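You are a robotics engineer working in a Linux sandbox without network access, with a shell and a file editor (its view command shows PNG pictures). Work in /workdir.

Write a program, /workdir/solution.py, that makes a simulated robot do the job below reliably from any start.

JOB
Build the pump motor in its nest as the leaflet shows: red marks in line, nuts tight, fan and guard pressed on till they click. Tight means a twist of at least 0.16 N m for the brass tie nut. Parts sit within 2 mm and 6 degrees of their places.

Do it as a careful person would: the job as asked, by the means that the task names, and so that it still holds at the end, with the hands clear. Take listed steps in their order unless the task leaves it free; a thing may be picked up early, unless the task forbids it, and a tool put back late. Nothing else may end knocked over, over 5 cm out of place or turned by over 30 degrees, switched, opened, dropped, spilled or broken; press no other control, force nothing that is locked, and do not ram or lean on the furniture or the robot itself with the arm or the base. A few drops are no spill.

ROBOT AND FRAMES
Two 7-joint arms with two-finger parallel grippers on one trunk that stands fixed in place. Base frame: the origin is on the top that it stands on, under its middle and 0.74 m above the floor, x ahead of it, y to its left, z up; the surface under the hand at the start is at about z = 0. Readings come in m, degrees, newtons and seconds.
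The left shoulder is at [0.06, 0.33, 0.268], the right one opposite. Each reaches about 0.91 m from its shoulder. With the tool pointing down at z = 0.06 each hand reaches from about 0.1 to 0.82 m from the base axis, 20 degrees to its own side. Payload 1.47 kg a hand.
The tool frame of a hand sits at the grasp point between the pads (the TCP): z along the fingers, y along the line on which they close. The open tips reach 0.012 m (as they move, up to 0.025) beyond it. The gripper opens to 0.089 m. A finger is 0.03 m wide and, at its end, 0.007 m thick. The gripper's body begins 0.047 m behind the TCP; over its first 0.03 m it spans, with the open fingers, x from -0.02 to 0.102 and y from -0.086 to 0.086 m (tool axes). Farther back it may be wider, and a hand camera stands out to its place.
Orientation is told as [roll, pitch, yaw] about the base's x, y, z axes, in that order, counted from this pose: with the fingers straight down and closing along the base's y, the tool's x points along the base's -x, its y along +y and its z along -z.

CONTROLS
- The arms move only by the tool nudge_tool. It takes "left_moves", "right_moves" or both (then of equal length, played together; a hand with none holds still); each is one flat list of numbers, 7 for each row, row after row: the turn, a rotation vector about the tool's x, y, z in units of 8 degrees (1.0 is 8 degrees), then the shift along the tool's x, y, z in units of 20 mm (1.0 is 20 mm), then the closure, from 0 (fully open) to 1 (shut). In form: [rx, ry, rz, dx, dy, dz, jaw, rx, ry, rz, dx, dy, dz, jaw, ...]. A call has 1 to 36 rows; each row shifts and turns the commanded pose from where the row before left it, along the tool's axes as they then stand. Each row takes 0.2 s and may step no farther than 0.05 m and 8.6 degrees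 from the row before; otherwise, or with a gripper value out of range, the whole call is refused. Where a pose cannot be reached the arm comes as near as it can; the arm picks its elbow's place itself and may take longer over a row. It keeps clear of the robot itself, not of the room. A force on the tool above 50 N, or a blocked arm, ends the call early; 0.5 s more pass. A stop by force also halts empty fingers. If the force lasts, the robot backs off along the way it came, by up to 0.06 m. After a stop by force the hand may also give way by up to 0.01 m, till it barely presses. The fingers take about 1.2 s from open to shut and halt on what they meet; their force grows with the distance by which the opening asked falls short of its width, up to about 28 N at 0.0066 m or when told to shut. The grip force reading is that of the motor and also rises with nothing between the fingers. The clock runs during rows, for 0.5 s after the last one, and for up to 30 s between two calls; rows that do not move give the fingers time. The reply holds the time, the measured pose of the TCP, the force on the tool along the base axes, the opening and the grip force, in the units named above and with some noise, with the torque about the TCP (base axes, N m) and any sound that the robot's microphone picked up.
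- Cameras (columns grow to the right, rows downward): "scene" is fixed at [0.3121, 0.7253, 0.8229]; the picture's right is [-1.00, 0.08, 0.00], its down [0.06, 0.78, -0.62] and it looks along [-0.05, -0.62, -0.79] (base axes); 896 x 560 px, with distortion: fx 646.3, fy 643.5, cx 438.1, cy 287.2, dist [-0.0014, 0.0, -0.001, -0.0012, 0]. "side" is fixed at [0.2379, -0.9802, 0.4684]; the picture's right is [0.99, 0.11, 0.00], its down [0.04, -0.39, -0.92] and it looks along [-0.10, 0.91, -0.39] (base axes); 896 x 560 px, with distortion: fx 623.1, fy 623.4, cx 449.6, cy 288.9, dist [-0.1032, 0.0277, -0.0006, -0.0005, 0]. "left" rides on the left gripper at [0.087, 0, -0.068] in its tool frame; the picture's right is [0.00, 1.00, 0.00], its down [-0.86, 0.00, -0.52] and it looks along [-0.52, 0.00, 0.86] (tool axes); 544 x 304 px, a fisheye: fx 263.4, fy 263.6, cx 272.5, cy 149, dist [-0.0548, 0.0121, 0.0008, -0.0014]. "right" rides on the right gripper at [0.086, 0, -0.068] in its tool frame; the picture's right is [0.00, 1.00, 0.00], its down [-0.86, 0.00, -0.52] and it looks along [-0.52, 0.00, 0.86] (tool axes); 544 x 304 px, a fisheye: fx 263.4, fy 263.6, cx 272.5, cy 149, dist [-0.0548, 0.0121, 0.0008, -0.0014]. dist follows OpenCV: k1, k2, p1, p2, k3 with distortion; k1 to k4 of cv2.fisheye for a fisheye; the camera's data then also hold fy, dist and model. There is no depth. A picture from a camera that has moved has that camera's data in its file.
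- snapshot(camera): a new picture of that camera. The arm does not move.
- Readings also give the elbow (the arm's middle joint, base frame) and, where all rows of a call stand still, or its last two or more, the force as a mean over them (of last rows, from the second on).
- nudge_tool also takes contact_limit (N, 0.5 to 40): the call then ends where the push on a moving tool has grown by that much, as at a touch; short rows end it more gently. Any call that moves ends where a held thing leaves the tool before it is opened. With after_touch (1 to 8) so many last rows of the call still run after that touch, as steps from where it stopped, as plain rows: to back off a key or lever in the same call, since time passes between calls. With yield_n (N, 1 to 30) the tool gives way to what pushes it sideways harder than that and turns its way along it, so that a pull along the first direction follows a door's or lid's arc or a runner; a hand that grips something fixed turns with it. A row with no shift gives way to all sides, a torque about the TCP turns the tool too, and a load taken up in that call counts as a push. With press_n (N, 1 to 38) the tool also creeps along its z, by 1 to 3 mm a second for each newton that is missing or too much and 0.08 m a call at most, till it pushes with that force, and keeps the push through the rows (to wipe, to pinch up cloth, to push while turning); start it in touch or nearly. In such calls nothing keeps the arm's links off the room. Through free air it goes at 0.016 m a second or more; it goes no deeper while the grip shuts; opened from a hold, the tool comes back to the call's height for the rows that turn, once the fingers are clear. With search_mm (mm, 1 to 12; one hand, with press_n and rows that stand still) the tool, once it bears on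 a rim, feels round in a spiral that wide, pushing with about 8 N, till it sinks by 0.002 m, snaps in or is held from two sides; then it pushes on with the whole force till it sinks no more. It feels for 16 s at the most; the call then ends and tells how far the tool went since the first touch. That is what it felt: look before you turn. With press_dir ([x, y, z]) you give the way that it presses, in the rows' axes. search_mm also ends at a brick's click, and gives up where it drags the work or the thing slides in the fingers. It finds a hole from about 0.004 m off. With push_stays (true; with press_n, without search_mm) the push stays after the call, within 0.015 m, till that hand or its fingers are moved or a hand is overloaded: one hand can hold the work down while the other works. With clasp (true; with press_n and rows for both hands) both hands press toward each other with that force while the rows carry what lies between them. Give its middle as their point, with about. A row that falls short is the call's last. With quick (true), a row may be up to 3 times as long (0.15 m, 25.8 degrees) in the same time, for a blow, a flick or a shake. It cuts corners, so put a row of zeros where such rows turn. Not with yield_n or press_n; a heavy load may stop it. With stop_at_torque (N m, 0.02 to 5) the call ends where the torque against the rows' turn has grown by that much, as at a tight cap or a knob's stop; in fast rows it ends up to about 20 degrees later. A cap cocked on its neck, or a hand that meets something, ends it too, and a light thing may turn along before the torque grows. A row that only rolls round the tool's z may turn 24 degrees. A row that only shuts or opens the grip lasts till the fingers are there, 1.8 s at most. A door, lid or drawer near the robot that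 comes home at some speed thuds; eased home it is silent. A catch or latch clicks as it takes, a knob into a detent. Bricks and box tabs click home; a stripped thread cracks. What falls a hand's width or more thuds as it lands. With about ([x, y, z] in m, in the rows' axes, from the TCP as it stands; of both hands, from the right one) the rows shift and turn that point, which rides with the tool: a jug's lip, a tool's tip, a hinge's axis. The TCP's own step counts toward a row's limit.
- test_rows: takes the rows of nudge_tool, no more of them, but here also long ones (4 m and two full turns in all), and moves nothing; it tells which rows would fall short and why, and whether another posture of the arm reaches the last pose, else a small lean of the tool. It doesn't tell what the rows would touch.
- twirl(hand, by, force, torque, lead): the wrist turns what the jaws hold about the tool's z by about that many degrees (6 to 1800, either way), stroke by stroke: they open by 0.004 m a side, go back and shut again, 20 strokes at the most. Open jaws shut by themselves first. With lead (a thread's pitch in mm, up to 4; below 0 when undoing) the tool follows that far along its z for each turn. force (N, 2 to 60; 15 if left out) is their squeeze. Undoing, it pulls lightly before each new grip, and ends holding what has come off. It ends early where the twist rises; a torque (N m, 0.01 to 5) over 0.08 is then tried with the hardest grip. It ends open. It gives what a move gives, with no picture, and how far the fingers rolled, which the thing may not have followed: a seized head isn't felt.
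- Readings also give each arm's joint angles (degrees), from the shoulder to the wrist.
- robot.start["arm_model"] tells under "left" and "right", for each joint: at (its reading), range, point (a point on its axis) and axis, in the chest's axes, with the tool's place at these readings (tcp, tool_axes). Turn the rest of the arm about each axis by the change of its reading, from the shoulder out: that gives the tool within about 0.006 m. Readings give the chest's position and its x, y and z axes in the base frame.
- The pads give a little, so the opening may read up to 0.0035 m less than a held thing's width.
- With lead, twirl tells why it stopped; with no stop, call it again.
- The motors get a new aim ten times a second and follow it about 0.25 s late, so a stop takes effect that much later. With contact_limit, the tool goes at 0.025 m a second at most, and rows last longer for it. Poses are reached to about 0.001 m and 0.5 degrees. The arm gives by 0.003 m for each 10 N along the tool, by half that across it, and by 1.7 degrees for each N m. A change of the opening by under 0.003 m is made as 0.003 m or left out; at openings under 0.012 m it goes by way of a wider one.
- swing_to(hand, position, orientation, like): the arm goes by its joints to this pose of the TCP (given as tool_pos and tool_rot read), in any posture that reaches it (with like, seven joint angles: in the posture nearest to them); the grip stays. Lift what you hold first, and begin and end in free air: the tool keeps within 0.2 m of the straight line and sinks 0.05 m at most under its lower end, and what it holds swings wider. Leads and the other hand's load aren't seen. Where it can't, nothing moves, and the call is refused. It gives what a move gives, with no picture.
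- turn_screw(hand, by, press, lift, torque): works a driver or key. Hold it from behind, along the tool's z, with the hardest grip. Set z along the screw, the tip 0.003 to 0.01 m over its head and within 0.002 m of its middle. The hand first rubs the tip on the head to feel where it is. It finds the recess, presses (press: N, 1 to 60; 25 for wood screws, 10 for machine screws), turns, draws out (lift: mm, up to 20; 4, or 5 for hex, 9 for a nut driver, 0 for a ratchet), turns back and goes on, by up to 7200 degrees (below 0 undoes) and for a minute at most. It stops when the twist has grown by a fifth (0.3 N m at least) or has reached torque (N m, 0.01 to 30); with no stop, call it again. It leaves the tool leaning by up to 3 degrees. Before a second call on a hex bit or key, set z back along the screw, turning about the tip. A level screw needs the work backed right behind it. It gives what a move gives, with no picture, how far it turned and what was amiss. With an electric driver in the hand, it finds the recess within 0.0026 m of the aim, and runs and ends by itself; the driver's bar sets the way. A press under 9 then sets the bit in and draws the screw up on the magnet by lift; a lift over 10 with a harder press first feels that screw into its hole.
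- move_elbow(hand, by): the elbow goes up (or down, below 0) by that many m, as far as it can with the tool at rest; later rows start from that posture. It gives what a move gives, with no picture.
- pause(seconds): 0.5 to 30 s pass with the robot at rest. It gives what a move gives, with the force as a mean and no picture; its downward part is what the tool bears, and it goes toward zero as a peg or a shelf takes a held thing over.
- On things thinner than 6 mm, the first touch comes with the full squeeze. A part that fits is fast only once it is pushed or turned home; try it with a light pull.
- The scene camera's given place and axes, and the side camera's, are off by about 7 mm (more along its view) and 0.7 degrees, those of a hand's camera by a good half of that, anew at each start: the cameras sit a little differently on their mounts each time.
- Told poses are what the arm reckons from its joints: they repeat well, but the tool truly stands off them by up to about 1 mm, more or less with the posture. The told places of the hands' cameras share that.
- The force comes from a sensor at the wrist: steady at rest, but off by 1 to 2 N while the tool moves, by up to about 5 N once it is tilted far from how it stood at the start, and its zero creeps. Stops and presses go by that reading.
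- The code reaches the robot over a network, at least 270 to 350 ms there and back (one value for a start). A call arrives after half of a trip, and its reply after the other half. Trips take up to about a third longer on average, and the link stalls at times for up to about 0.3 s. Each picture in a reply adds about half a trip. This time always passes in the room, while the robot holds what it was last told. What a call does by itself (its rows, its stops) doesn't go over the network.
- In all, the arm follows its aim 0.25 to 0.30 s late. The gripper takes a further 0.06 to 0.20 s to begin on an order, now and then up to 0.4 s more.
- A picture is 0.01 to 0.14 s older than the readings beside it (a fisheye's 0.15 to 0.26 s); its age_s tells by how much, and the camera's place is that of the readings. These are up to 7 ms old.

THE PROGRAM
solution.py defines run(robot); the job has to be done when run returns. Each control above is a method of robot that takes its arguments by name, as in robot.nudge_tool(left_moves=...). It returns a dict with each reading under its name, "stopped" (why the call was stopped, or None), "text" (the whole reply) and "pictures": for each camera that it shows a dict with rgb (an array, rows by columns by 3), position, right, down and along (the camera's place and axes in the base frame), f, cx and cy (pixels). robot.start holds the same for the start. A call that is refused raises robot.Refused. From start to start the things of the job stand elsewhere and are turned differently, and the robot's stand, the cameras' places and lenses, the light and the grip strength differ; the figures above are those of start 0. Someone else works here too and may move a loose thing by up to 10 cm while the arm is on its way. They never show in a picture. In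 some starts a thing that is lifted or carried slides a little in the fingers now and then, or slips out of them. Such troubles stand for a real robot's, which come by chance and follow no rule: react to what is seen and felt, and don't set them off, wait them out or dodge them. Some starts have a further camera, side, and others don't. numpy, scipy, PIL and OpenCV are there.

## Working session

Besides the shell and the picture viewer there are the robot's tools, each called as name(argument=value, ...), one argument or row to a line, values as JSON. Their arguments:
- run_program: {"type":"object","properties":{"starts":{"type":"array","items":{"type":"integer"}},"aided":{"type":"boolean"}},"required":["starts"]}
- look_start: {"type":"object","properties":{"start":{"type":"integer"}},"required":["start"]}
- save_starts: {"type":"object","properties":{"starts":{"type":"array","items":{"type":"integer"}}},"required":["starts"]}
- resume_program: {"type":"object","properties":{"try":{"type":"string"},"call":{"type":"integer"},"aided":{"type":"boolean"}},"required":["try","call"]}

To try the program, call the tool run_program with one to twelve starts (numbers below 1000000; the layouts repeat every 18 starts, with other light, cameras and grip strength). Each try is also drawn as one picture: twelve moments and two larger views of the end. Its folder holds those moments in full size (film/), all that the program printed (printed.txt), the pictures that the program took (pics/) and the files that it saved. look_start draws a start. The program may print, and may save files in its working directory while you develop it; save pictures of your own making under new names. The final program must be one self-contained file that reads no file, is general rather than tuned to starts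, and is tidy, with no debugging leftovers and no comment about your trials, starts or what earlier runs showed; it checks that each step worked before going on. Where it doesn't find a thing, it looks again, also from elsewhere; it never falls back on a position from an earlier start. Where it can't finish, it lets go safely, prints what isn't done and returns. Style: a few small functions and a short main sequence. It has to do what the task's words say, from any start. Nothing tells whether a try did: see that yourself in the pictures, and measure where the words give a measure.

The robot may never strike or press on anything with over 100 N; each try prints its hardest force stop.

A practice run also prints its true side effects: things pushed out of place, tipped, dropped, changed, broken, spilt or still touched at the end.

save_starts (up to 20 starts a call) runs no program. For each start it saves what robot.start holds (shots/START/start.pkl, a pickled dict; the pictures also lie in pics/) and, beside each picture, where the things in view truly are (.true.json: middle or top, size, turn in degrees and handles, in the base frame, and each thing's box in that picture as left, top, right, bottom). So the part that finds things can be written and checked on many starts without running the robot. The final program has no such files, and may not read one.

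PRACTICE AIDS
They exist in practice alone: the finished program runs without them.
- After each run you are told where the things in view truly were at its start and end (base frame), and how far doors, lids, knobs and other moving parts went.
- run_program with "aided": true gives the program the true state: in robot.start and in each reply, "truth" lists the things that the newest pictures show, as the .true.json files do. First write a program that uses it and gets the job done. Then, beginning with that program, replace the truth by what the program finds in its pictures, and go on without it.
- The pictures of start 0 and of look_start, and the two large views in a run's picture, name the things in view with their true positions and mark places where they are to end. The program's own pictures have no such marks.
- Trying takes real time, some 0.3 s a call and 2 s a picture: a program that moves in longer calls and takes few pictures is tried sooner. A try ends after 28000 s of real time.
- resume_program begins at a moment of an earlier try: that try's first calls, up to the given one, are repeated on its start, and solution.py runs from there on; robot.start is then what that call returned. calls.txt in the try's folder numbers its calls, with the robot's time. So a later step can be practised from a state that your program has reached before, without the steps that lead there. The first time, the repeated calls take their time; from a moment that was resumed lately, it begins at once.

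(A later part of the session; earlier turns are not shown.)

```bash
cd /workdir; cat src/p0*; cat src/p1*; cat src/p2*
```

```text
"""Builds the pump motor in its nest, part by part, as the leaflet shows."""
import copy
import functools
import itertools
from dataclasses import dataclass, field

import cv2
import numpy as np
from numpy.linalg import inv, norm
from scipy import ndimage
from scipy.spatial.transform import Rotation

MM = 0.001
UP = np.array([0.0, 0.0, 1.0])


class Mishap(Exception):
    """Something went otherwise than planned; the step can be tried again."""


class Trouble(Exception):
    """The job can't go on."""


# ---------------------------------------------------------------- geometry

def turn(axis, degrees):
    """The rotation by so many degrees about a unit axis."""
    return cv2.Rodrigues(np.radians(degrees) * np.asarray(axis, float))[0]


def wrap(degrees, period=360.0):
    return (degrees + period / 2) % period - period / 2


def direction(degrees):
    return np.array([np.cos(np.radians(degrees)), np.sin(np.radians(degrees)), 0.0])


def bearing(vector):
    return float(np.degrees(np.arctan2(vector[1], vector[0])))


def apart(a, b):
    """The distance of two points as seen from above."""
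    return float(np.hypot(a[0] - b[0], a[1] - b[1]))


def frame(position=(0, 0, 0), axes=np.eye(3)):
    pose = np.eye(4)
    pose[:3, :3], pose[:3, 3] = axes, position
    return pose


def upright(position, yaw=0.0):
    return frame(position, turn(UP, yaw))


def shifted(pose, shift):
    return frame(pose[:3, 3] + shift, pose[:3, :3])


def backed(pose, distance):
    return pose @ frame([0, 0, -distance])


def carry(pose, points):
    """Points of a frame, told in the frame that the pose is given in."""
    return np.asarray(points, float) @ pose[:3, :3].T + pose[:3, 3]


def carry_many(poses, points):
    return points @ poses[:, :3, :3].transpose(0, 2, 1) + poses[:, None, :3, 3]


def motions(values):
    """Many poses from shifts (mm) and rotation vectors (degrees)."""
    poses = np.tile(np.eye(4), (len(values), 1, 1))
    poses[:, :3, :3], poses[:, :3, 3] = Rotation.from_rotvec(values[:, 3:], degrees=True).as_matrix(), values[:, :3] * MM
    return poses


def lattice(x=(0,), y=(0,), z=(0,), roll=(0,), pitch=(0,), yaw=(0,)):
    """The poses for all combinations of these shifts (mm) and turns (degrees)."""
    return motions(np.array(list(itertools.product(x, y, z, roll, pitch, yaw)), float))


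def yaw_of(pose):
    return bearing(pose[:3, 0])


def tilt_of(pose):
    return float(np.degrees(np.arccos(np.clip(pose[2, 2], -1, 1))))


def lean_of(up):
    """The pitch of a hand from the way up as told in its own frame."""
    return float(np.degrees(np.arctan2(up[0], -up[2])))


def tool_pose(position, heading, pitch=0.0):
    """Fingers down, the camera toward the heading, the fingers pitched toward the camera."""
    return frame(position, turn(UP, heading) @ turn([0, 1, 0], -pitch) @ np.diag([1.0, -1.0, -1.0]))


# ---------------------------------------------------------------- pictures

METAL, BLACK, BRASS, COPPER, RED, BLUE, SHADOW, SHADE, BENCH = range(9)
PALETTE = np.array([(92, 89, 87), (34, 34, 34), (100, 86, 27), (95, 50, 25), (125, 42, 45),
                    (28, 79, 153), (14, 19, 14), (37, 53, 43), (50, 75, 60)], np.float32)


def tone(rgb):
    """Redness, blueness and brightness, counted from the bench's in steps that tell parts apart."""
    red, green, blue = np.moveaxis(np.log((rgb + 6) / (PALETTE[BENCH] + 6)), -1, 0)
    tones = np.stack([(red - green) / 0.4, (blue - green) / 0.45, green / 1.2], -1)
    return np.clip(tones, [-1.5, -2, -1], [2.7, 2, 0.2]).astype(np.float32)


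def cleared(tones):
    plate = np.clip(2 - norm((tones - [0.97, 0.45, -0.5]) / [0.4, 0.4, 0.3], axis=-1), 0, 1)
    nest = np.clip(2 - norm((tones - [2.1, -0.45, 0]) / [0.6, 0.35, 0.6], axis=-1), 0, 1)
    return (tones * (1 - 0.85 * np.maximum(plate, nest)[..., None])).astype(np.float32)


def told_place(picture):
    axes = np.array([picture["right"], picture["down"], picture["along"]], float).T
    return frame(picture["position"], Rotation.from_matrix(axes).as_matrix())


class View:
    """A picture with its lens and place, and the arm that took it."""

    def __init__(self, picture, arm=None):
        self.picture, self.arm = picture, arm
        self.rgb = np.asarray(picture["rgb"])
        self.pose = arm.pose @ arm.mount if arm else told_place(picture)
        self.usable = np.zeros(self.rgb.shape[:2], np.float32)
        self.usable[2:-2, 2:-2] = 1
        if arm:
            self.tool = arm.pose
            rows, columns = np.indices(self.usable.shape)
            self.usable[np.hypot(columns - picture["cx"], rows - picture["cy"]) > picture["f"]] = 0
            for corners in finger_boxes(arm.gap):
                outline = cv2.convexHull(self.pixels(carry(self.tool, corners)).astype(np.int32))
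                cv2.fillConvexPoly(self.usable, outline, 0)
                cv2.polylines(self.usable, [outline], True, 0, 5)

    @property
    def eye(self):
        return self.pose[:3, 3]

    def blurred(self, pixels):
        return cv2.GaussianBlur(self.rgb.astype(np.float32), (0, 0), pixels)

    def slopes(self):
        return [cv2.Scharr(self.blurred(0.6), -1, *order) / 32 for order in ((1, 0), (0, 1))]

    def tones(self):
        """The picture's tones, balanced by the bench in it."""
        rgb = self.blurred(0.5)
        greenish = (norm(tone(rgb)[..., :2], axis=-1) < 0.55) & (rgb[..., 1] > 35) & (self.usable > 0)
        return tone(rgb * (PALETTE[BENCH] * 1.12 / np.median(rgb[greenish], 0) if greenish.sum() > 500 else 1))

    def cleared(self):
        """The tones with the nest and the dark fixture plates taken for bench."""
        return cleared(self.tones)

    def hide(self, balls):
        """Leaves out what lies behind these balls."""
        distances = norm(balls[:, :3] - self.eye, axis=1)
        ahead = (balls[:, :3] - self.eye) @ self.pose[:3, 2] > 0.2 * distances
        sizes = self.picture["f"] * np.arcsin(np.minimum(balls[:, 3] / distances, 0.9))
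        for pixel, size in zip(self.pixels(balls[ahead, :3]), sizes[ahead]):
            cv2.circle(self.usable, np.round(pixel).astype(int), round(size), 0, -1)

    def bare(self, points):
        """Whether the bench's green shows at these points, and whether they are in the picture at all."""
        pixels = self.pixels(points)
        return norm(sample(self.tones, pixels)[..., :2], axis=-1) < 0.5, sample(self.usable, pixels) > 0.99

    def pixels(self, points, pose=None):
        pose = self.pose if pose is None else pose
        x, y, z = np.moveaxis((points - pose[:3, 3]) @ pose[:3, :3], -1, 0)
        lens, k = self.picture, self.picture["dist"]
        off = np.hypot(x, y) + 1e-12
        angle = np.arctan2(off, z)
        if lens["model"] == "fisheye":
            t = np.minimum(angle, 1.5)
            scale = t * np.polyval([*k[3::-1], 1], t * t) / off
            x, y = x * scale, y * scale
        else:
            scale = np.tan(np.minimum(angle, 0.85)) / off
            x, y = x * scale, y * scale
            r2 = x * x + y * y
            gain = 1 + r2 * (k[0] + r2 * (k[1] + r2 * k[4]))
            x, y = (x * gain + 2 * k[2] * x * y + k[3] * (r2 + 2 * x * x),
                    y * gain + 2 * k[3] * x * y + k[2] * (r2 + 2 * y * y))
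        return np.stack([lens["f"] * x + lens["cx"], lens["fy"] * y + lens["cy"]], -1)


def sample(image, pixels, how=cv2.INTER_LINEAR):
    """The image's values at pixel places of any shape; zero outside it."""
    flat = pixels.reshape(-1, 2).astype(np.float32)
    padded = np.concatenate([flat, np.zeros((-len(flat) % 256, 2), np.float32)]).reshape(-1, 256, 2)
    values = cv2.remap(image, padded, None, how).reshape(-1, *image.shape[2:])
    return values[:len(flat)].reshape(*pixels.shape[:-1], *image.shape[2:])


def grid(middle, half, step):
    """Points of a level square, indexed by x and then y."""
    steps = np.arange(-round(half / step), round(half / step) + 1) * step
    x, y = np.meshgrid(steps, steps, indexing="ij")
    return np.asarray(middle) + np.stack([x, y, 0 * x], -1)


def redness(rgb):
    """Above zero on the orange nest, below it on the green bench."""
    return (rgb[..., 0] - rgb[..., 1]) / (rgb[..., 0] + rgb[..., 1] + 20)


def spot_nest(views):
    """The nest's rough pose, with x toward the wall, or None."""
    step = 5 * MM
    points = grid([0.3, 0, 8 * MM], 0.55, step)
    layers = []
    for view in views:
        pixels = view.pixels(points)
        layers.append(np.clip(sample(redness(view.blurred(0.5)) * view.usable, pixels) / 0.1, -1, 1))
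    best = (0.0, None)
    for yaw in range(-88, 90, 4):
        x, y, _ = np.moveaxis(np.abs(grid([0, 0, 0], 0.11, step) @ turn(UP, yaw)), -1, 0)
        beyond = np.maximum(x - 65 * MM, y - 52 * MM)
        inside, around = (beyond < 0) & (np.hypot(x, y) > 40 * MM), (beyond > 0) & (beyond < 18 * MM)
        kernel = (inside / inside.sum() - around / around.sum()).astype(np.float32) / 2
        score = sum(np.maximum(cv2.filter2D(layer, -1, kernel), 0) ** 3 for layer in layers)
        peak = np.unravel_index(score.argmax(), score.shape)
        if score[peak] > best[0]:
            best = (score[peak], upright(points[peak] * [1, 1, 0], yaw))
    return best


def fit_leaflet(views, nest):
    """The pose behind the nest at which the foot of the leaflet's face stands out best from the bench, and its score."""
    deep, wide, high = LEAFLET
    aside, up = (each.ravel() for each in np.meshgrid(np.linspace(-0.245, 0.245, 22), (-0.09, -0.03, 0.03, 0.1, 0.2)))
    points = np.column_stack([(up - 1) * deep / 2 + np.minimum(up, 0) * deep, aside, np.maximum(up, 0) * high])
    inside, dice = (up > 0) & (np.abs(aside) < wide / 2), np.random.default_rng(0)
    middle, spreads = np.array([320, 0, 0, 0, 0, 0.0]), np.array([25, 55, 0, 0, 0, 10.0])
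    for _ in range(8):
        values = dice.normal(middle, spreads, (400, 6))
        poses, scores = nest @ motions(values), 0
        for view in views:
            bare, seen = view.bare(carry_many(poses, points))
            shares = [np.sum((seen * (bare - 0.5))[:, zone], 1) / zone.sum() for zone in (inside, ~inside)]
            scores = scores + np.maximum(shares[1] - shares[0], 0) ** 2
        best = values[np.argsort(-scores)[:30]]
        middle, spreads = best.mean(0), 0.3 * spreads + 0.8 * best.std(0)
    return scores.max(), poses[scores.argmax()]

# ---------------------------------------------------------------- fitting outlines to pictures

# An outline is rows of: x, y, z of a point on a level edge, and x, y of the way across that edge.

def rim(radius, z, middle=(0, 0), span=(0, 360)):
    """A round edge; sizes in mm."""
    count = int(np.ceil((span[1] - span[0]) / 360 * np.clip(3 * radius, 12, 60)))
    out = np.array([direction(span[0] + (span[1] - span[0]) * (i + 0.5) / count)[:2] for i in range(count)])
    return np.column_stack([(middle + radius * out) * MM, np.full(count, z * MM), out])


def edge(start, end, z):
    """A straight edge; sizes in mm."""
    run = np.subtract(end, start)
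    count = int(np.ceil(np.hypot(*run) / 2.5))
    points = start + run * (np.arange(count)[:, None] + 0.5) / count
    return np.column_stack([points * MM, np.full(count, z * MM), np.tile([run[1], -run[0]] / np.hypot(*run), (count, 1))])


def mirrored(*outlines, signs=((1, 1), (1, -1))):
    outline = np.concatenate(outlines)
    return np.concatenate([outline * [x, y, 1, x, y] for x, y in signs])


ALL_ROUND = ((1, 1), (1, -1), (-1, 1), (-1, -1))


def edge_strength(view, pixels, normals):
    """How sharply the colour changes along the normals."""
    across = sum(sample(slope, pixels) * normals[..., i:i + 1] for i, slope in enumerate(view.slopes))
    return np.sqrt(np.mean(across ** 2, -1)) * (sample(view.usable, pixels) > 0.99)


def project_outline(view, camera, pose, outline):
    """The pixels of an outline's points and the picture's directions across it."""
    points = carry(pose, outline[:, :3])
    tangents = np.cross(UP, np.c_[outline[:, 3:], 0 * outline[:, 0]]) @ pose[:3, :3].T
    pixels = view.pixels(points, camera)
    along = view.pixels(points + 0.2 * MM * tangents, camera) - pixels
    return pixels, along[:, ::-1] * [1, -1] / (norm(along, axis=1, keepdims=True) + 1e-9)


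def nearest_edges(view, pixels, normals, reach):
    """How far along its normal each pixel is from a strong edge, and how much that edge counts."""
    steps = np.arange(-np.ceil(2 * reach) - 1, np.ceil(2 * reach) + 2) / 2
    strength = edge_strength(view, pixels[:, None] + steps[:, None] * normals[:, None], normals[:, None])
    before, here, after = strength[:, :-2], strength[:, 1:-1], strength[:, 2:]
    peaks = (here >= before) & (here > after) & (before > 0) & (after > 0)
    worth = peaks * here ** 2 / (here ** 2 + 16) * np.exp(-(steps[1:-1] / reach) ** 2)
    best = np.arange(len(pixels)), worth.argmax(1)
    between = (after - before)[best] / (2 * np.maximum((2 * here - before - after)[best], 1e-6))
    return steps[1:-1][best[1]] + np.clip(between, -1, 1) / 2, worth[best]


def fit_outline(views, outline, placing, spreads, reaches):
    """The values that lay an outline best on the edges in the views, and the share of it that lies on one.

    placing(values, view) gives the camera's and the part's pose; spreads tell how far from zero the values may be."""
    spreads = np.array(spreads, float)
    values = np.zeros(len(spreads))
    for reach in reaches:
        normal, pull, support, seen = np.diag(0.25 / spreads ** 2), -0.25 * values / spreads ** 2, 0, 0
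        for view in views:
            pixels, normals = project_outline(view, *placing(values, view), outline)
            misses, weights = nearest_edges(view, pixels, normals, reach)
            slopes = []
            for nudge in np.diag(spreads * 0.01):
                camera, pose = placing(values + nudge, view)
                slopes.append(np.sum((view.pixels(carry(pose, outline[:, :3]), camera) - pixels) * normals, 1))
            slopes = np.array(slopes) / (spreads[:, None] * 0.01)
            support += np.sum(weights * (np.abs(misses) < 0.8))
            seen += np.sum(sample(view.usable, pixels))
            weights /= 1 + (2.5 * misses / reach) ** 2
            normal, pull = normal + slopes * weights @ slopes.T, pull + slopes @ (weights * misses)
        values = values + np.linalg.solve(normal, pull)
    return values, support / max(seen, len(outline) / 2)


def small_motion(values):
    """A pose from a shift (m) and a rotation vector (degrees)."""
    return frame(values[:3], turn(values[3:6], 1))


def scan_outline(views, outline, poses):
    """Of many like poses, the one at which most of an outline lies on edges."""
    scores = np.zeros(len(poses))
    for view, some in itertools.product(views, np.array_split(np.arange(len(poses)), 1 + len(poses) // 200)):
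        _, normals = project_outline(view, view.pose, poses[some[0]], outline)
        strength = edge_strength(view, view.pixels(carry_many(poses[some], outline[:, :3])), normals)
        scores[some] += np.mean(strength / (strength + 5), 1)
    return poses[scores.argmax()]


def fit_pose(views, outline, pose, spreads, reaches=(3, 2, 1.5, 1, 1)):
    """The worth and the pose of the best fit near a given pose. Spreads are in mm and degrees."""
    values, worth = fit_outline(views, outline, lambda values, view: (view.pose, pose @ small_motion(values)),
                                np.multiply(spreads, [MM] * 3 + [1] * 3), reaches)
    return worth, pose @ small_motion(values)


PLATE = mirrored(edge((67.35, 0), (67.35, 50), 10), edge((63, 54.55), (0, 54.55), 10), signs=ALL_ROUND)
NEST = np.concatenate([PLATE, mirrored(
    rim(40, 18, span=(27, 90)), rim(33.3, 18, span=(27, 90)), rim(31.5, 10, span=(27, 90)),
    rim(4.5, 11, middle=(58, 45)), signs=ALL_ROUND)])


def calibrate(views, nest):
    """From views of the nest: a hand camera's true place on the hand, the nest's pose, and the fit's worth."""
    mount = views[0].arm.mount
    nearby = nest @ lattice(x=range(-22, 23, 2), y=range(-22, 23, 2), yaw=range(-10, 11, 2))
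    found = [scan_outline([view], NEST, nearby) for view in views]
    nest = upright(np.median([pose[:3, 3] for pose in found], 0), np.median([yaw_of(pose) for pose in found]))

    def placing(values, view):
        return view.tool @ mount @ small_motion(values), nest @ upright([*values[6:8], 0], values[8])

    for outline, reaches in ((PLATE, (14, 10, 8, 6, 4, 3)), (NEST, (3, 2, 1.5, 1, 1, 1))):
        values, worth = fit_outline(views, outline, placing, [5 * MM] * 3 + [0.6] * 3 + [5 * MM] * 2 + [2], reaches)
        mount, nest = mount @ small_motion(values), placing(values, views[0])[1]
    return mount, nest, worth
```

```bash
cd /workdir; cat src/p3_*; cat src/p3z*
```

```text
# ---------------------------------------------------------------- the parts and their places

ANY_WAY = tuple(range(0, 360, 15))
ACROSS_STUDS = (90, 270)


def tube(colour, radii, heights, at=(0, 0)):
    return *at, *radii, *heights, colour


@dataclass(eq=False)
class Kind:
    """A kind of part, in mm, in a frame at its foot: x toward the red marks, y along the studs."""
    name: str
    tubes: list             # upright tubes that fill it out: x, y, inner and outer radius, bottom, top, colour
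    outline: np.ndarray     # its sharp edges as seen from above
    width: float            # between the pads
    tips: float             # the height of the fingertips on it
    band: tuple             # the heights between which the pads can hold it
    ledge: float = -99      # the top of a wider portion that the fingers have to stay above
    middle: float = 0       # x of the point between the pads
    headings: tuple = ANY_WAY
    period: int = 0         # the turn after which it looks the same; 0 if it is round
    reversible: bool = False
    hole: int = SHADOW      # the colour that shows through it
    rest: np.ndarray = field(default_factory=frame)     # how it lies on the bench

    @property
    def height(self):
        return max(each[5] for each in self.tubes) * MM

    @property
    def radius(self):
        return max(np.hypot(x, y) + outer for x, y, _, outer, *_ in self.tubes) * MM

    def skin(self):
        """Points on the outside of its tubes, at most about 8 mm apart."""
        return MM * np.array([np.array([x, y, z]) + outer * direction(degrees)
                              for x, y, _, outer, bottom, top, _ in self.tubes
                              for z in np.linspace(bottom, top, 2 + int((top - bottom) / 12))
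                              for degrees in np.arange(0, 360, 90 if outer < 6 else 30 if outer < 18 else 15)])

    def fallen(self):
        """Other ways in which it may lie: aslant on something, on its side, or upside down."""
        spins = range(0, self.period, 90) or [0]
        turns = [turn([0, 1, 0], tilt) @ turn(UP, spin) for tilt in (30, 90) for spin in spins]
        turns += [] if self.reversible else [turn([0, 1, 0], 180)]
        return [frame(-np.min(self.skin @ axes[2]) * UP, axes) for axes in turns]


def rims(z, *radii):
    return np.concatenate([rim(radius, z) for radius in radii])


def ring(name, radii, colours, height, tips, hole=SHADOW):
    tubes = [tube(colour, pair, (0, height)) for colour, pair in zip(colours, itertools.pairwise(radii))]
    return Kind(name, tubes, rims(height, *radii), 2 * radii[-1], tips, (0, height), reversible=True, hole=hole)


SHIELD = Kind(
    "end shield",
    [tube(METAL, (0, 31), (0, 22))] + [tube(METAL, (0, radius), (0, top), (0, side * y)) for side in (1, -1)
                                       for radius, top, y in ((11, 10, 33), (11.5, 10, 42), (3, 77, 44))],
    np.concatenate([rims(22, 31, 28.8), rim(24.9, 18), rims(16, 16, 14), rim(6.8, 6),
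                    mirrored(edge((11, 34), (11, 50), 10), edge((8, 53), (3, 53), 10), signs=ALL_ROUND)]),
    width=62, tips=11, band=(4, 22), headings=ACROSS_STUDS, period=180)
BEARING = ring("black-sealed bearing", (5, 7.6, 10.4, 12.7), (METAL, BLACK, METAL), 8, tips=4.3)
STATOR = Kind(
    "stator", [tube(BLACK, (17, 28), (8, 38.2)), tube(COPPER, (19.5, 24.5), (0, 46))], rim(27.9, 38.2),
    width=56, tips=20, band=(8, 38), reversible=True)
ROTOR = Kind(
    "rotor", [tube(METAL, (0, 15.2), (13, 39)), tube(METAL, (0, 5), (0, 105))], np.concatenate([rim(15.15, 39), rim(4.7, 105)]),
    width=10, tips=83, band=(45, 105), ledge=44)
SPACER = ring("brass spacer", (5.2, 7.85), (BRASS,), 15, tips=8)
CRANKCASE = Kind(
    "crankcase",
    [tube(METAL, (9, 31), (0, 28))] + [tube(METAL, radii, heights, (x, side * y)) for side in (1, -1) for radii, heights, x, y in (
        ((0, 10), (16, 28), 0, 32), ((3.1, 10.5), (16, 28), 0, 43.5), ((0, 2), (17, 28), -33, 14), ((0, 2), (17, 28), -40, 14),
        ((0, 3), (17, 45), -46.4, 16.5), ((0, 3), (17, 45), -46.4, 11), ((0, 3), (17, 25), -46.4, 3.5))],
    np.concatenate([rims(28, 28.7, 16, 14), rim(9, 21), mirrored(
        rim(31.1, 28, span=(0, 65)), rim(31.1, 28, span=(112, 140)), rim(3.1, 28, middle=(0, 44)),
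        edge((10, 33), (10, 50), 28), edge((7, 53), (-7, 53), 28), edge((-10, 50), (-10, 33), 28),
        edge((-49, 18), (-49, 9), 45), edge((-43.8, 9), (-43.8, 18), 45), edge((-44, 19.2), (-49, 19.2), 45))]),
    width=80, tips=17, band=(14, 28), middle=-9, headings=ACROSS_STUDS, period=360)
NUT = Kind(
    "brass tie nut", [tube(BRASS, (2.8, 10.3), (3, 14)), tube(BRASS, (2.8, 7), (0, 3))], rims(14, 10.3, 2.8),
    width=20.6, tips=4, band=(3, 14))
ECCENTRIC = Kind(
    "eccentric",
    [tube(BLACK, (0, radius), (1, 8), (x, side * y)) for side in (1, -1)
     for radius, x, y in ((9, 9, 12), (9, 14, 5), (7, 1, 10))]
    + [tube(BLACK, (4.8, 13), (1, 8), (-1, 0)), tube(METAL, (6, 10), (8, 16), (-3, 0)), tube(METAL, (4.8, 7), (0, 16))]
    + [tube(RED, (0, 2.3), (1, 8.5), (x, 0)) for x in (18.5, 22)],
    np.concatenate([rim(10, 16, middle=(-3, 0)), rim(4.8, 16),
                    mirrored(rim(24, 8, span=(0, 62)), edge((8.8, 21.4), (-6, 13), 8))]),
    width=20, tips=9.5, band=(9, 16), ledge=8, middle=-3, period=360)
RED_BEARING = ring("red-sealed bearing", (9.9, 12, 14, 15.75), (METAL, RED, METAL), 8, tips=2.5, hole=SHADE)
ROD = Kind(
    "piston rod",
    [tube(METAL, (16.7, 19.3), (0, 8))] + [tube(METAL, (0, 4.6), (1, 7), (x, 0)) for x in (-23, -30, -37, -44, -51)]
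    + [tube(COPPER, (0, 2.7), (4 - half, 4 + half), (-57, y)) for y, half in ((-14, 9), (-7, 15), (0, 17), (7, 15), (14, 9))],
    np.concatenate([rim(19.2, 8, span=(-155, 155)), rim(16.7, 8), mirrored(
        edge((-22, 4.6), (-50, 4.6), 7), edge((-54.2, 0), (-54.2, 5), 20.7), edge((-59.6, 5), (-59.6, 0), 20.7))]),
    width=39, tips=2.2, band=(0, 8), headings=(0, 180), period=360, reversible=True, hole=SHADE,
    rest=frame(3.3 * MM * UP, turn([0, 1, 0], 9.6)))
COLLAR = ring("blue collar", (5, 10.9), (BLUE,), 10, tips=2.5)
FAN = Kind(
    "fan", [tube(METAL, (4.75, 24.4), (0, 14))],
    rims(14, 24.4, 22.4, 10, 4.75), width=48.8, tips=4, band=(0, 14), reversible=True)
GUARD = Kind(
    "guard",
    [tube(BLACK, (25.2, 31.9), (51, 54.4)), tube(BLACK, (0, 11.9), (51, 66))]
    + [tube(BLACK, radii, (51, 52.8)) for radii in ((15.3, 17.3), (20.4, 22.3))]
    + [tube(BLACK, (0, 3), (0, 52), 30 * direction(degrees)[:2]) for degrees in range(45, 360, 90)],
    np.concatenate([rims(54.4, 31.9, 25.2), rim(11.9, 66),
                    mirrored(edge((10.5, 8.4), (18.5, 16.4), 53), edge((16.4, 18.5), (8.4, 10.5), 53), signs=ALL_ROUND)]),
    width=24, tips=56, band=(55, 66), ledge=54.4, period=90, hole=SHADE)


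@dataclass(eq=False, frozen=True)
class Thing:
    """A part and where it is."""
    kind: Kind
    pose: np.ndarray

    @property
    def position(self):
        return self.pose[:3, 3]

    @property
    def centre(self):
        return carry(self.pose, self.kind.height / 2 * UP)

    @property
    def flipped(self):
        return Thing(self.kind, self.pose @ frame(sum(self.kind.band) * MM * UP, turn([1, 0, 0], 180)))

    @property
    def levelled(self):
        return Thing(self.kind, upright(self.position * [1, 1, 0], yaw_of(self.pose)) @ self.kind.rest)

    @property
    def aslant(self):
        """By how many degrees it is off its usual way of lying."""
        return float(np.degrees(np.arccos(np.clip(self.pose[2, :3] @ self.kind.rest[2, :3], -1, 1))))

    @property
    def plain(self):
        """Whether it lies on the bare bench in its usual way."""
        return self.aslant < 3.5 and self.position[2] - self.kind.rest[2, 3] < 2 * MM

    def balls(self):
        return np.column_stack([carry(self.pose, self.kind.skin), np.full(len(self.kind.skin), 2 * MM)])

    def cylinders(self):
        """Upright cylinders round it: x, y, radius, bottom, top."""
        tilt, rows = np.radians(tilt_of(self.pose)), []
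        for x, y, _, outer, bottom, top, _ in self.kind.tubes:
            count = 1 + int((top - bottom) * np.sin(tilt) / 8)
            length = (top - bottom) / count
            half = length / 2 * abs(np.cos(tilt)) + outer * np.sin(tilt)
            for z in bottom + length * (np.arange(count) + 0.5):
                at = carry(self.pose, np.array([x, y, z]) * MM) / MM
                rows.append((*at[:2], np.hypot(outer, length / 2 * np.sin(tilt)), at[2] - half, at[2] + half))
        return np.array(rows) * MM


@dataclass(eq=False)
class Step:
    """A step of the leaflet. Places are in mm, in the frame of the motor on the bench."""
    kind: Kind
    place: tuple            # of the part's foot when it is home
    entry: float            # the height of its foot where it first meets the motor
    drop: float = 0         # how far short of home the fingers let it go
    headings: tuple = ANY_WAY

    @property
    def seat(self):
        return upright(np.array(self.place) * MM)


STEPS = [
    Step(SHIELD, (0, 0, 10), 18, headings=ACROSS_STUDS),
    Step(BEARING, (0, 0, 21), 26, drop=1, headings=ACROSS_STUDS),
    Step(STATOR, (0, 0, 18), 32, headings=ACROSS_STUDS),
    Step(ROTOR, (0, 0, 17), 54),
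    Step(SPACER, (0, 0, 56), 122, drop=2),
    Step(CRANKCASE, (0, 0, 51), 72),
    Step(NUT, (0, 44, 79), 87, drop=7),
    Step(NUT, (0, -44, 79), 87, drop=7),
    Step(BEARING, (0, 0, 72), 122, drop=3),
    Step(ECCENTRIC, (0, 0, 80), 122),
    Step(RED_BEARING, (-3, 0, 88), 96),
    Step(ROD, (-3, 0, 88), 97),
    Step(COLLAR, (0, 0, 96), 122),
    Step(FAN, (0, 0, 106), 122),
    Step(GUARD, (0, 0, 74), 82),
]

# ---------------------------------------------------------------- recognising parts

def aspect(kind, pose, eye):
    """How a part looks to a hand camera at a place: points in its own frame, and the tone to be expected at each."""
    centre, size = kind.height / 2 * UP, np.hypot(kind.radius, kind.height / 2) + 5 * MM
    eye, step = carry(inv(pose), eye), np.clip(size / 32, 0.5 * MM, 1.2 * MM)
    distance = norm(eye - centre)
    axes = Rotation.align_vectors(eye - centre, UP)[0].as_matrix()
    rays = centre + grid([0, 0, 0], size, step) @ axes.T - eye
    rays /= norm(rays, axis=-1, keepdims=True)
    depth, colours, sure = np.full(rays.shape[:2], np.inf), np.full(rays.shape[:2], BENCH), np.ones(rays.shape[:2], bool)
    for *sizes, colour in kind.tubes:
        reached, normals = meet_tube(eye, rays, *np.array(sizes) * MM)
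        mirrors_bench = (rays - 2 * normals * np.sum(rays * normals, -1, keepdims=True)) @ pose[2, :3] < 0.1
        nearer = reached < depth
        depth[nearer], colours[nearer] = reached[nearer], colour
        sure[nearer] = ~(mirrors_bench[nearer] & (colour in (METAL, BRASS)))
    missed = np.isinf(depth)
    colours[missed & ndimage.binary_fill_holes(~missed)] = kind.hole
    away, nearest = ndimage.distance_transform_edt(missed, return_indices=True)
    tones = tone(cv2.GaussianBlur(PALETTE[colours], (0, 0), distance / 260 / step))
    chosen = np.random.default_rng(0).permutation(np.flatnonzero(sure & ((away * step < 5 * MM) | (colours != BENCH))))[:400]
    points = eye + rays * depth[tuple(nearest)][..., None]
    return points.reshape(-1, 3)[chosen], tones.reshape(-1, 3)[chosen], (colours >= SHADE).ravel()[chosen]


def meet_tube(eye, rays, x, y, inner, outer, bottom, top):
    """How far rays go till they meet an upright tube (infinite if they miss it), and its normals there."""
    start, flat = eye[:2] - (x, y), rays[..., :2]
    a, b = np.sum(flat ** 2, -1) + 1e-12, flat @ start

    def crossings(radius):
        with np.errstate(invalid="ignore"):
            root = np.sqrt(b ** 2 - a * (start @ start - radius ** 2))
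        return (-b - root) / a, (-b + root) / a

    (enter, leave), (bore, wall) = crossings(outer), crossings(inner)
    near, far = np.sort((np.array([bottom, top])[:, None, None] - eye[2]) / (rays[..., 2] + 1e-12), 0)
    reached = np.maximum(enter, near)
    reached = np.where((reached > bore) & (reached < wall), wall, reached)
    radial = start + flat * reached[..., None]
    normals = np.where((reached == near)[..., None], UP, np.dstack([radial / (norm(radial, axis=-1, keepdims=True) + 1e-12), 0 * a]))
    return np.where(reached <= np.minimum(leave, far), reached, np.inf), normals


def likeness(view, poses, points, tones, ground):
    """How well a view agrees with a part's aspect at each of many poses: 1 if fully, 0 if only by chance."""
    pixels = view.pixels(carry_many(poses, points))
    seen, plain, clear = (sample(image, pixels) for image in (view.usable, view.tones, view.cleared))

    def discord(roll):
        misses = np.where(np.roll(ground, roll)[:, None], clear, plain) - np.roll(tones, roll, 0)
        return np.sum(seen * (1 - np.exp(-np.einsum("pnc,pnc->pn", misses, misses))), 1) + 1e-6

    return (1 - 2 * discord(0) / (discord(1) + discord(2))) * np.minimum(1, 1.3 * seen.mean(1))


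def refine(views, thing, spreads, rounds=4, count=60):
    """The likeness and the place of a part near a given one. Spreads (mm, degrees) are along the base's axes."""
    aspects = [aspect(thing.kind, thing.pose, view.eye) for view in views]
    dice, middle, spreads = np.random.default_rng(0), np.zeros(6), np.array(spreads, float)
    pivot, idle = frame(thing.centre), thing.pose[:3, 2] * (thing.kind.period == 0)
    for _ in range(rounds):
        values = middle + np.vstack([np.zeros(6), dice.normal(0, spreads, (count, 6))])
        values[:, 3:] -= np.outer(values[:, 3:] @ idle, idle)
        poses = pivot @ motions(values) @ inv(pivot) @ thing.pose
        scores = np.mean([likeness(view, poses, *each) for view, each in zip(views, aspects)], 0)
        best = values[np.argsort(-scores)[:count // 8]]
        middle, spreads = best.mean(0), 0.3 * spreads + 0.8 * best.std(0)
    return scores.max(), Thing(thing.kind, poses[scores.argmax()])


def correlate(shown, points, tones, half):
    """How well tones at level points (in cells) go with a map of tones, at each shift."""
    shown, pattern = shown - tones.mean(0), np.zeros((2 * half + 1, 2 * half + 1, 4), np.float32)
    tones = tones - tones.mean(0)
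    np.add.at(pattern, tuple(np.round(points + half).astype(int).T[:2]), np.c_[tones, np.ones(len(tones))])
    spread = cv2.matchTemplate(np.sum(shown ** 2, -1), pattern[..., 3], cv2.TM_CCORR) + np.sum(tones ** 2)
    return 2 * cv2.matchTemplate(shown, pattern[..., :3], cv2.TM_CCORR) / spread


def candidates(view, kind, rest, middle, reach):
    """The likeliest places, within reach of a spot, of a part that rests in a given way."""
    points, tones, _ = aspect(kind, rest, 2 * view.eye[2] * UP)
    points, step = carry(rest, points), view.eye[2] / 170
    half = int(norm(points[:, :2], axis=1).max() / step) + 2
    spots = grid([*middle[:2], np.median(points[:, 2])], reach + half * step, step)
    pixels, spots = view.pixels(spots), spots[half:-half, half:-half]
    turns, found = range(0, 360 if 15 < tilt_of(rest) < 165 else kind.period, 12) or [0], []
    for image, expected in ((view.tones, tones), (view.cleared, cleared(tones))):
        shown = sample(image * view.usable[..., None], pixels)
        scores = [correlate(shown, points @ turn(UP, -degrees) / step, expected, half) for degrees in turns]
        best, scores = np.argmax(scores, 0), np.max(scores, 0) * (norm((spots - middle)[..., :2], axis=-1) < reach)
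        for _ in range(2):
            peak = np.unravel_index(scores.argmax(), scores.shape)
            found.append((scores[peak], Thing(kind, upright(spots[peak] * [1, 1, 0], turns[best[peak]]) @ rest)))
            scores[norm(spots - spots[peak], axis=-1) < 0.018] = 0
    return [each for each in found if each[0] > 0.3]


def best_views(views, thing, count):
    """The views that show a part best."""
    def worth(view):
        seen = sample(view.usable, view.pixels(thing.balls[:, :3])).mean()
        return (seen > 0.5) * seen ** 2 * (view.eye[2] / norm(view.eye - thing.position)) ** 4 / view.eye[2]

    return [view for view in sorted(views, key=worth, reverse=True)[:count] if worth(view) > 0]


def recognise(views, kind, rests, searches):
    """Places of a kind of part with their likeness, best first. A search is a view, a spot and a reach."""
    found = []
    for rest in rests:
        proposed = [each for view, *where in searches for each in candidates(view, kind, rest, *where)]
        tried = []
        for _, thing in sorted(proposed, key=lambda each: -each[0]):
            showing = best_views(views, thing, 3)
            new = all(np.sum(np.abs(thing.pose - each.pose)[:2] * [0.02, 0, 0.02, 1]) > 0.012 for each in tried)
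            if showing and new and len(tried) < min(2 + len(searches), 8):
                tried.append(thing)
                found.append(refine(showing, thing, (2, 2, 0, 0, 0, 6), 3, 40))
    return sorted(found, key=lambda each: -each[0])
```

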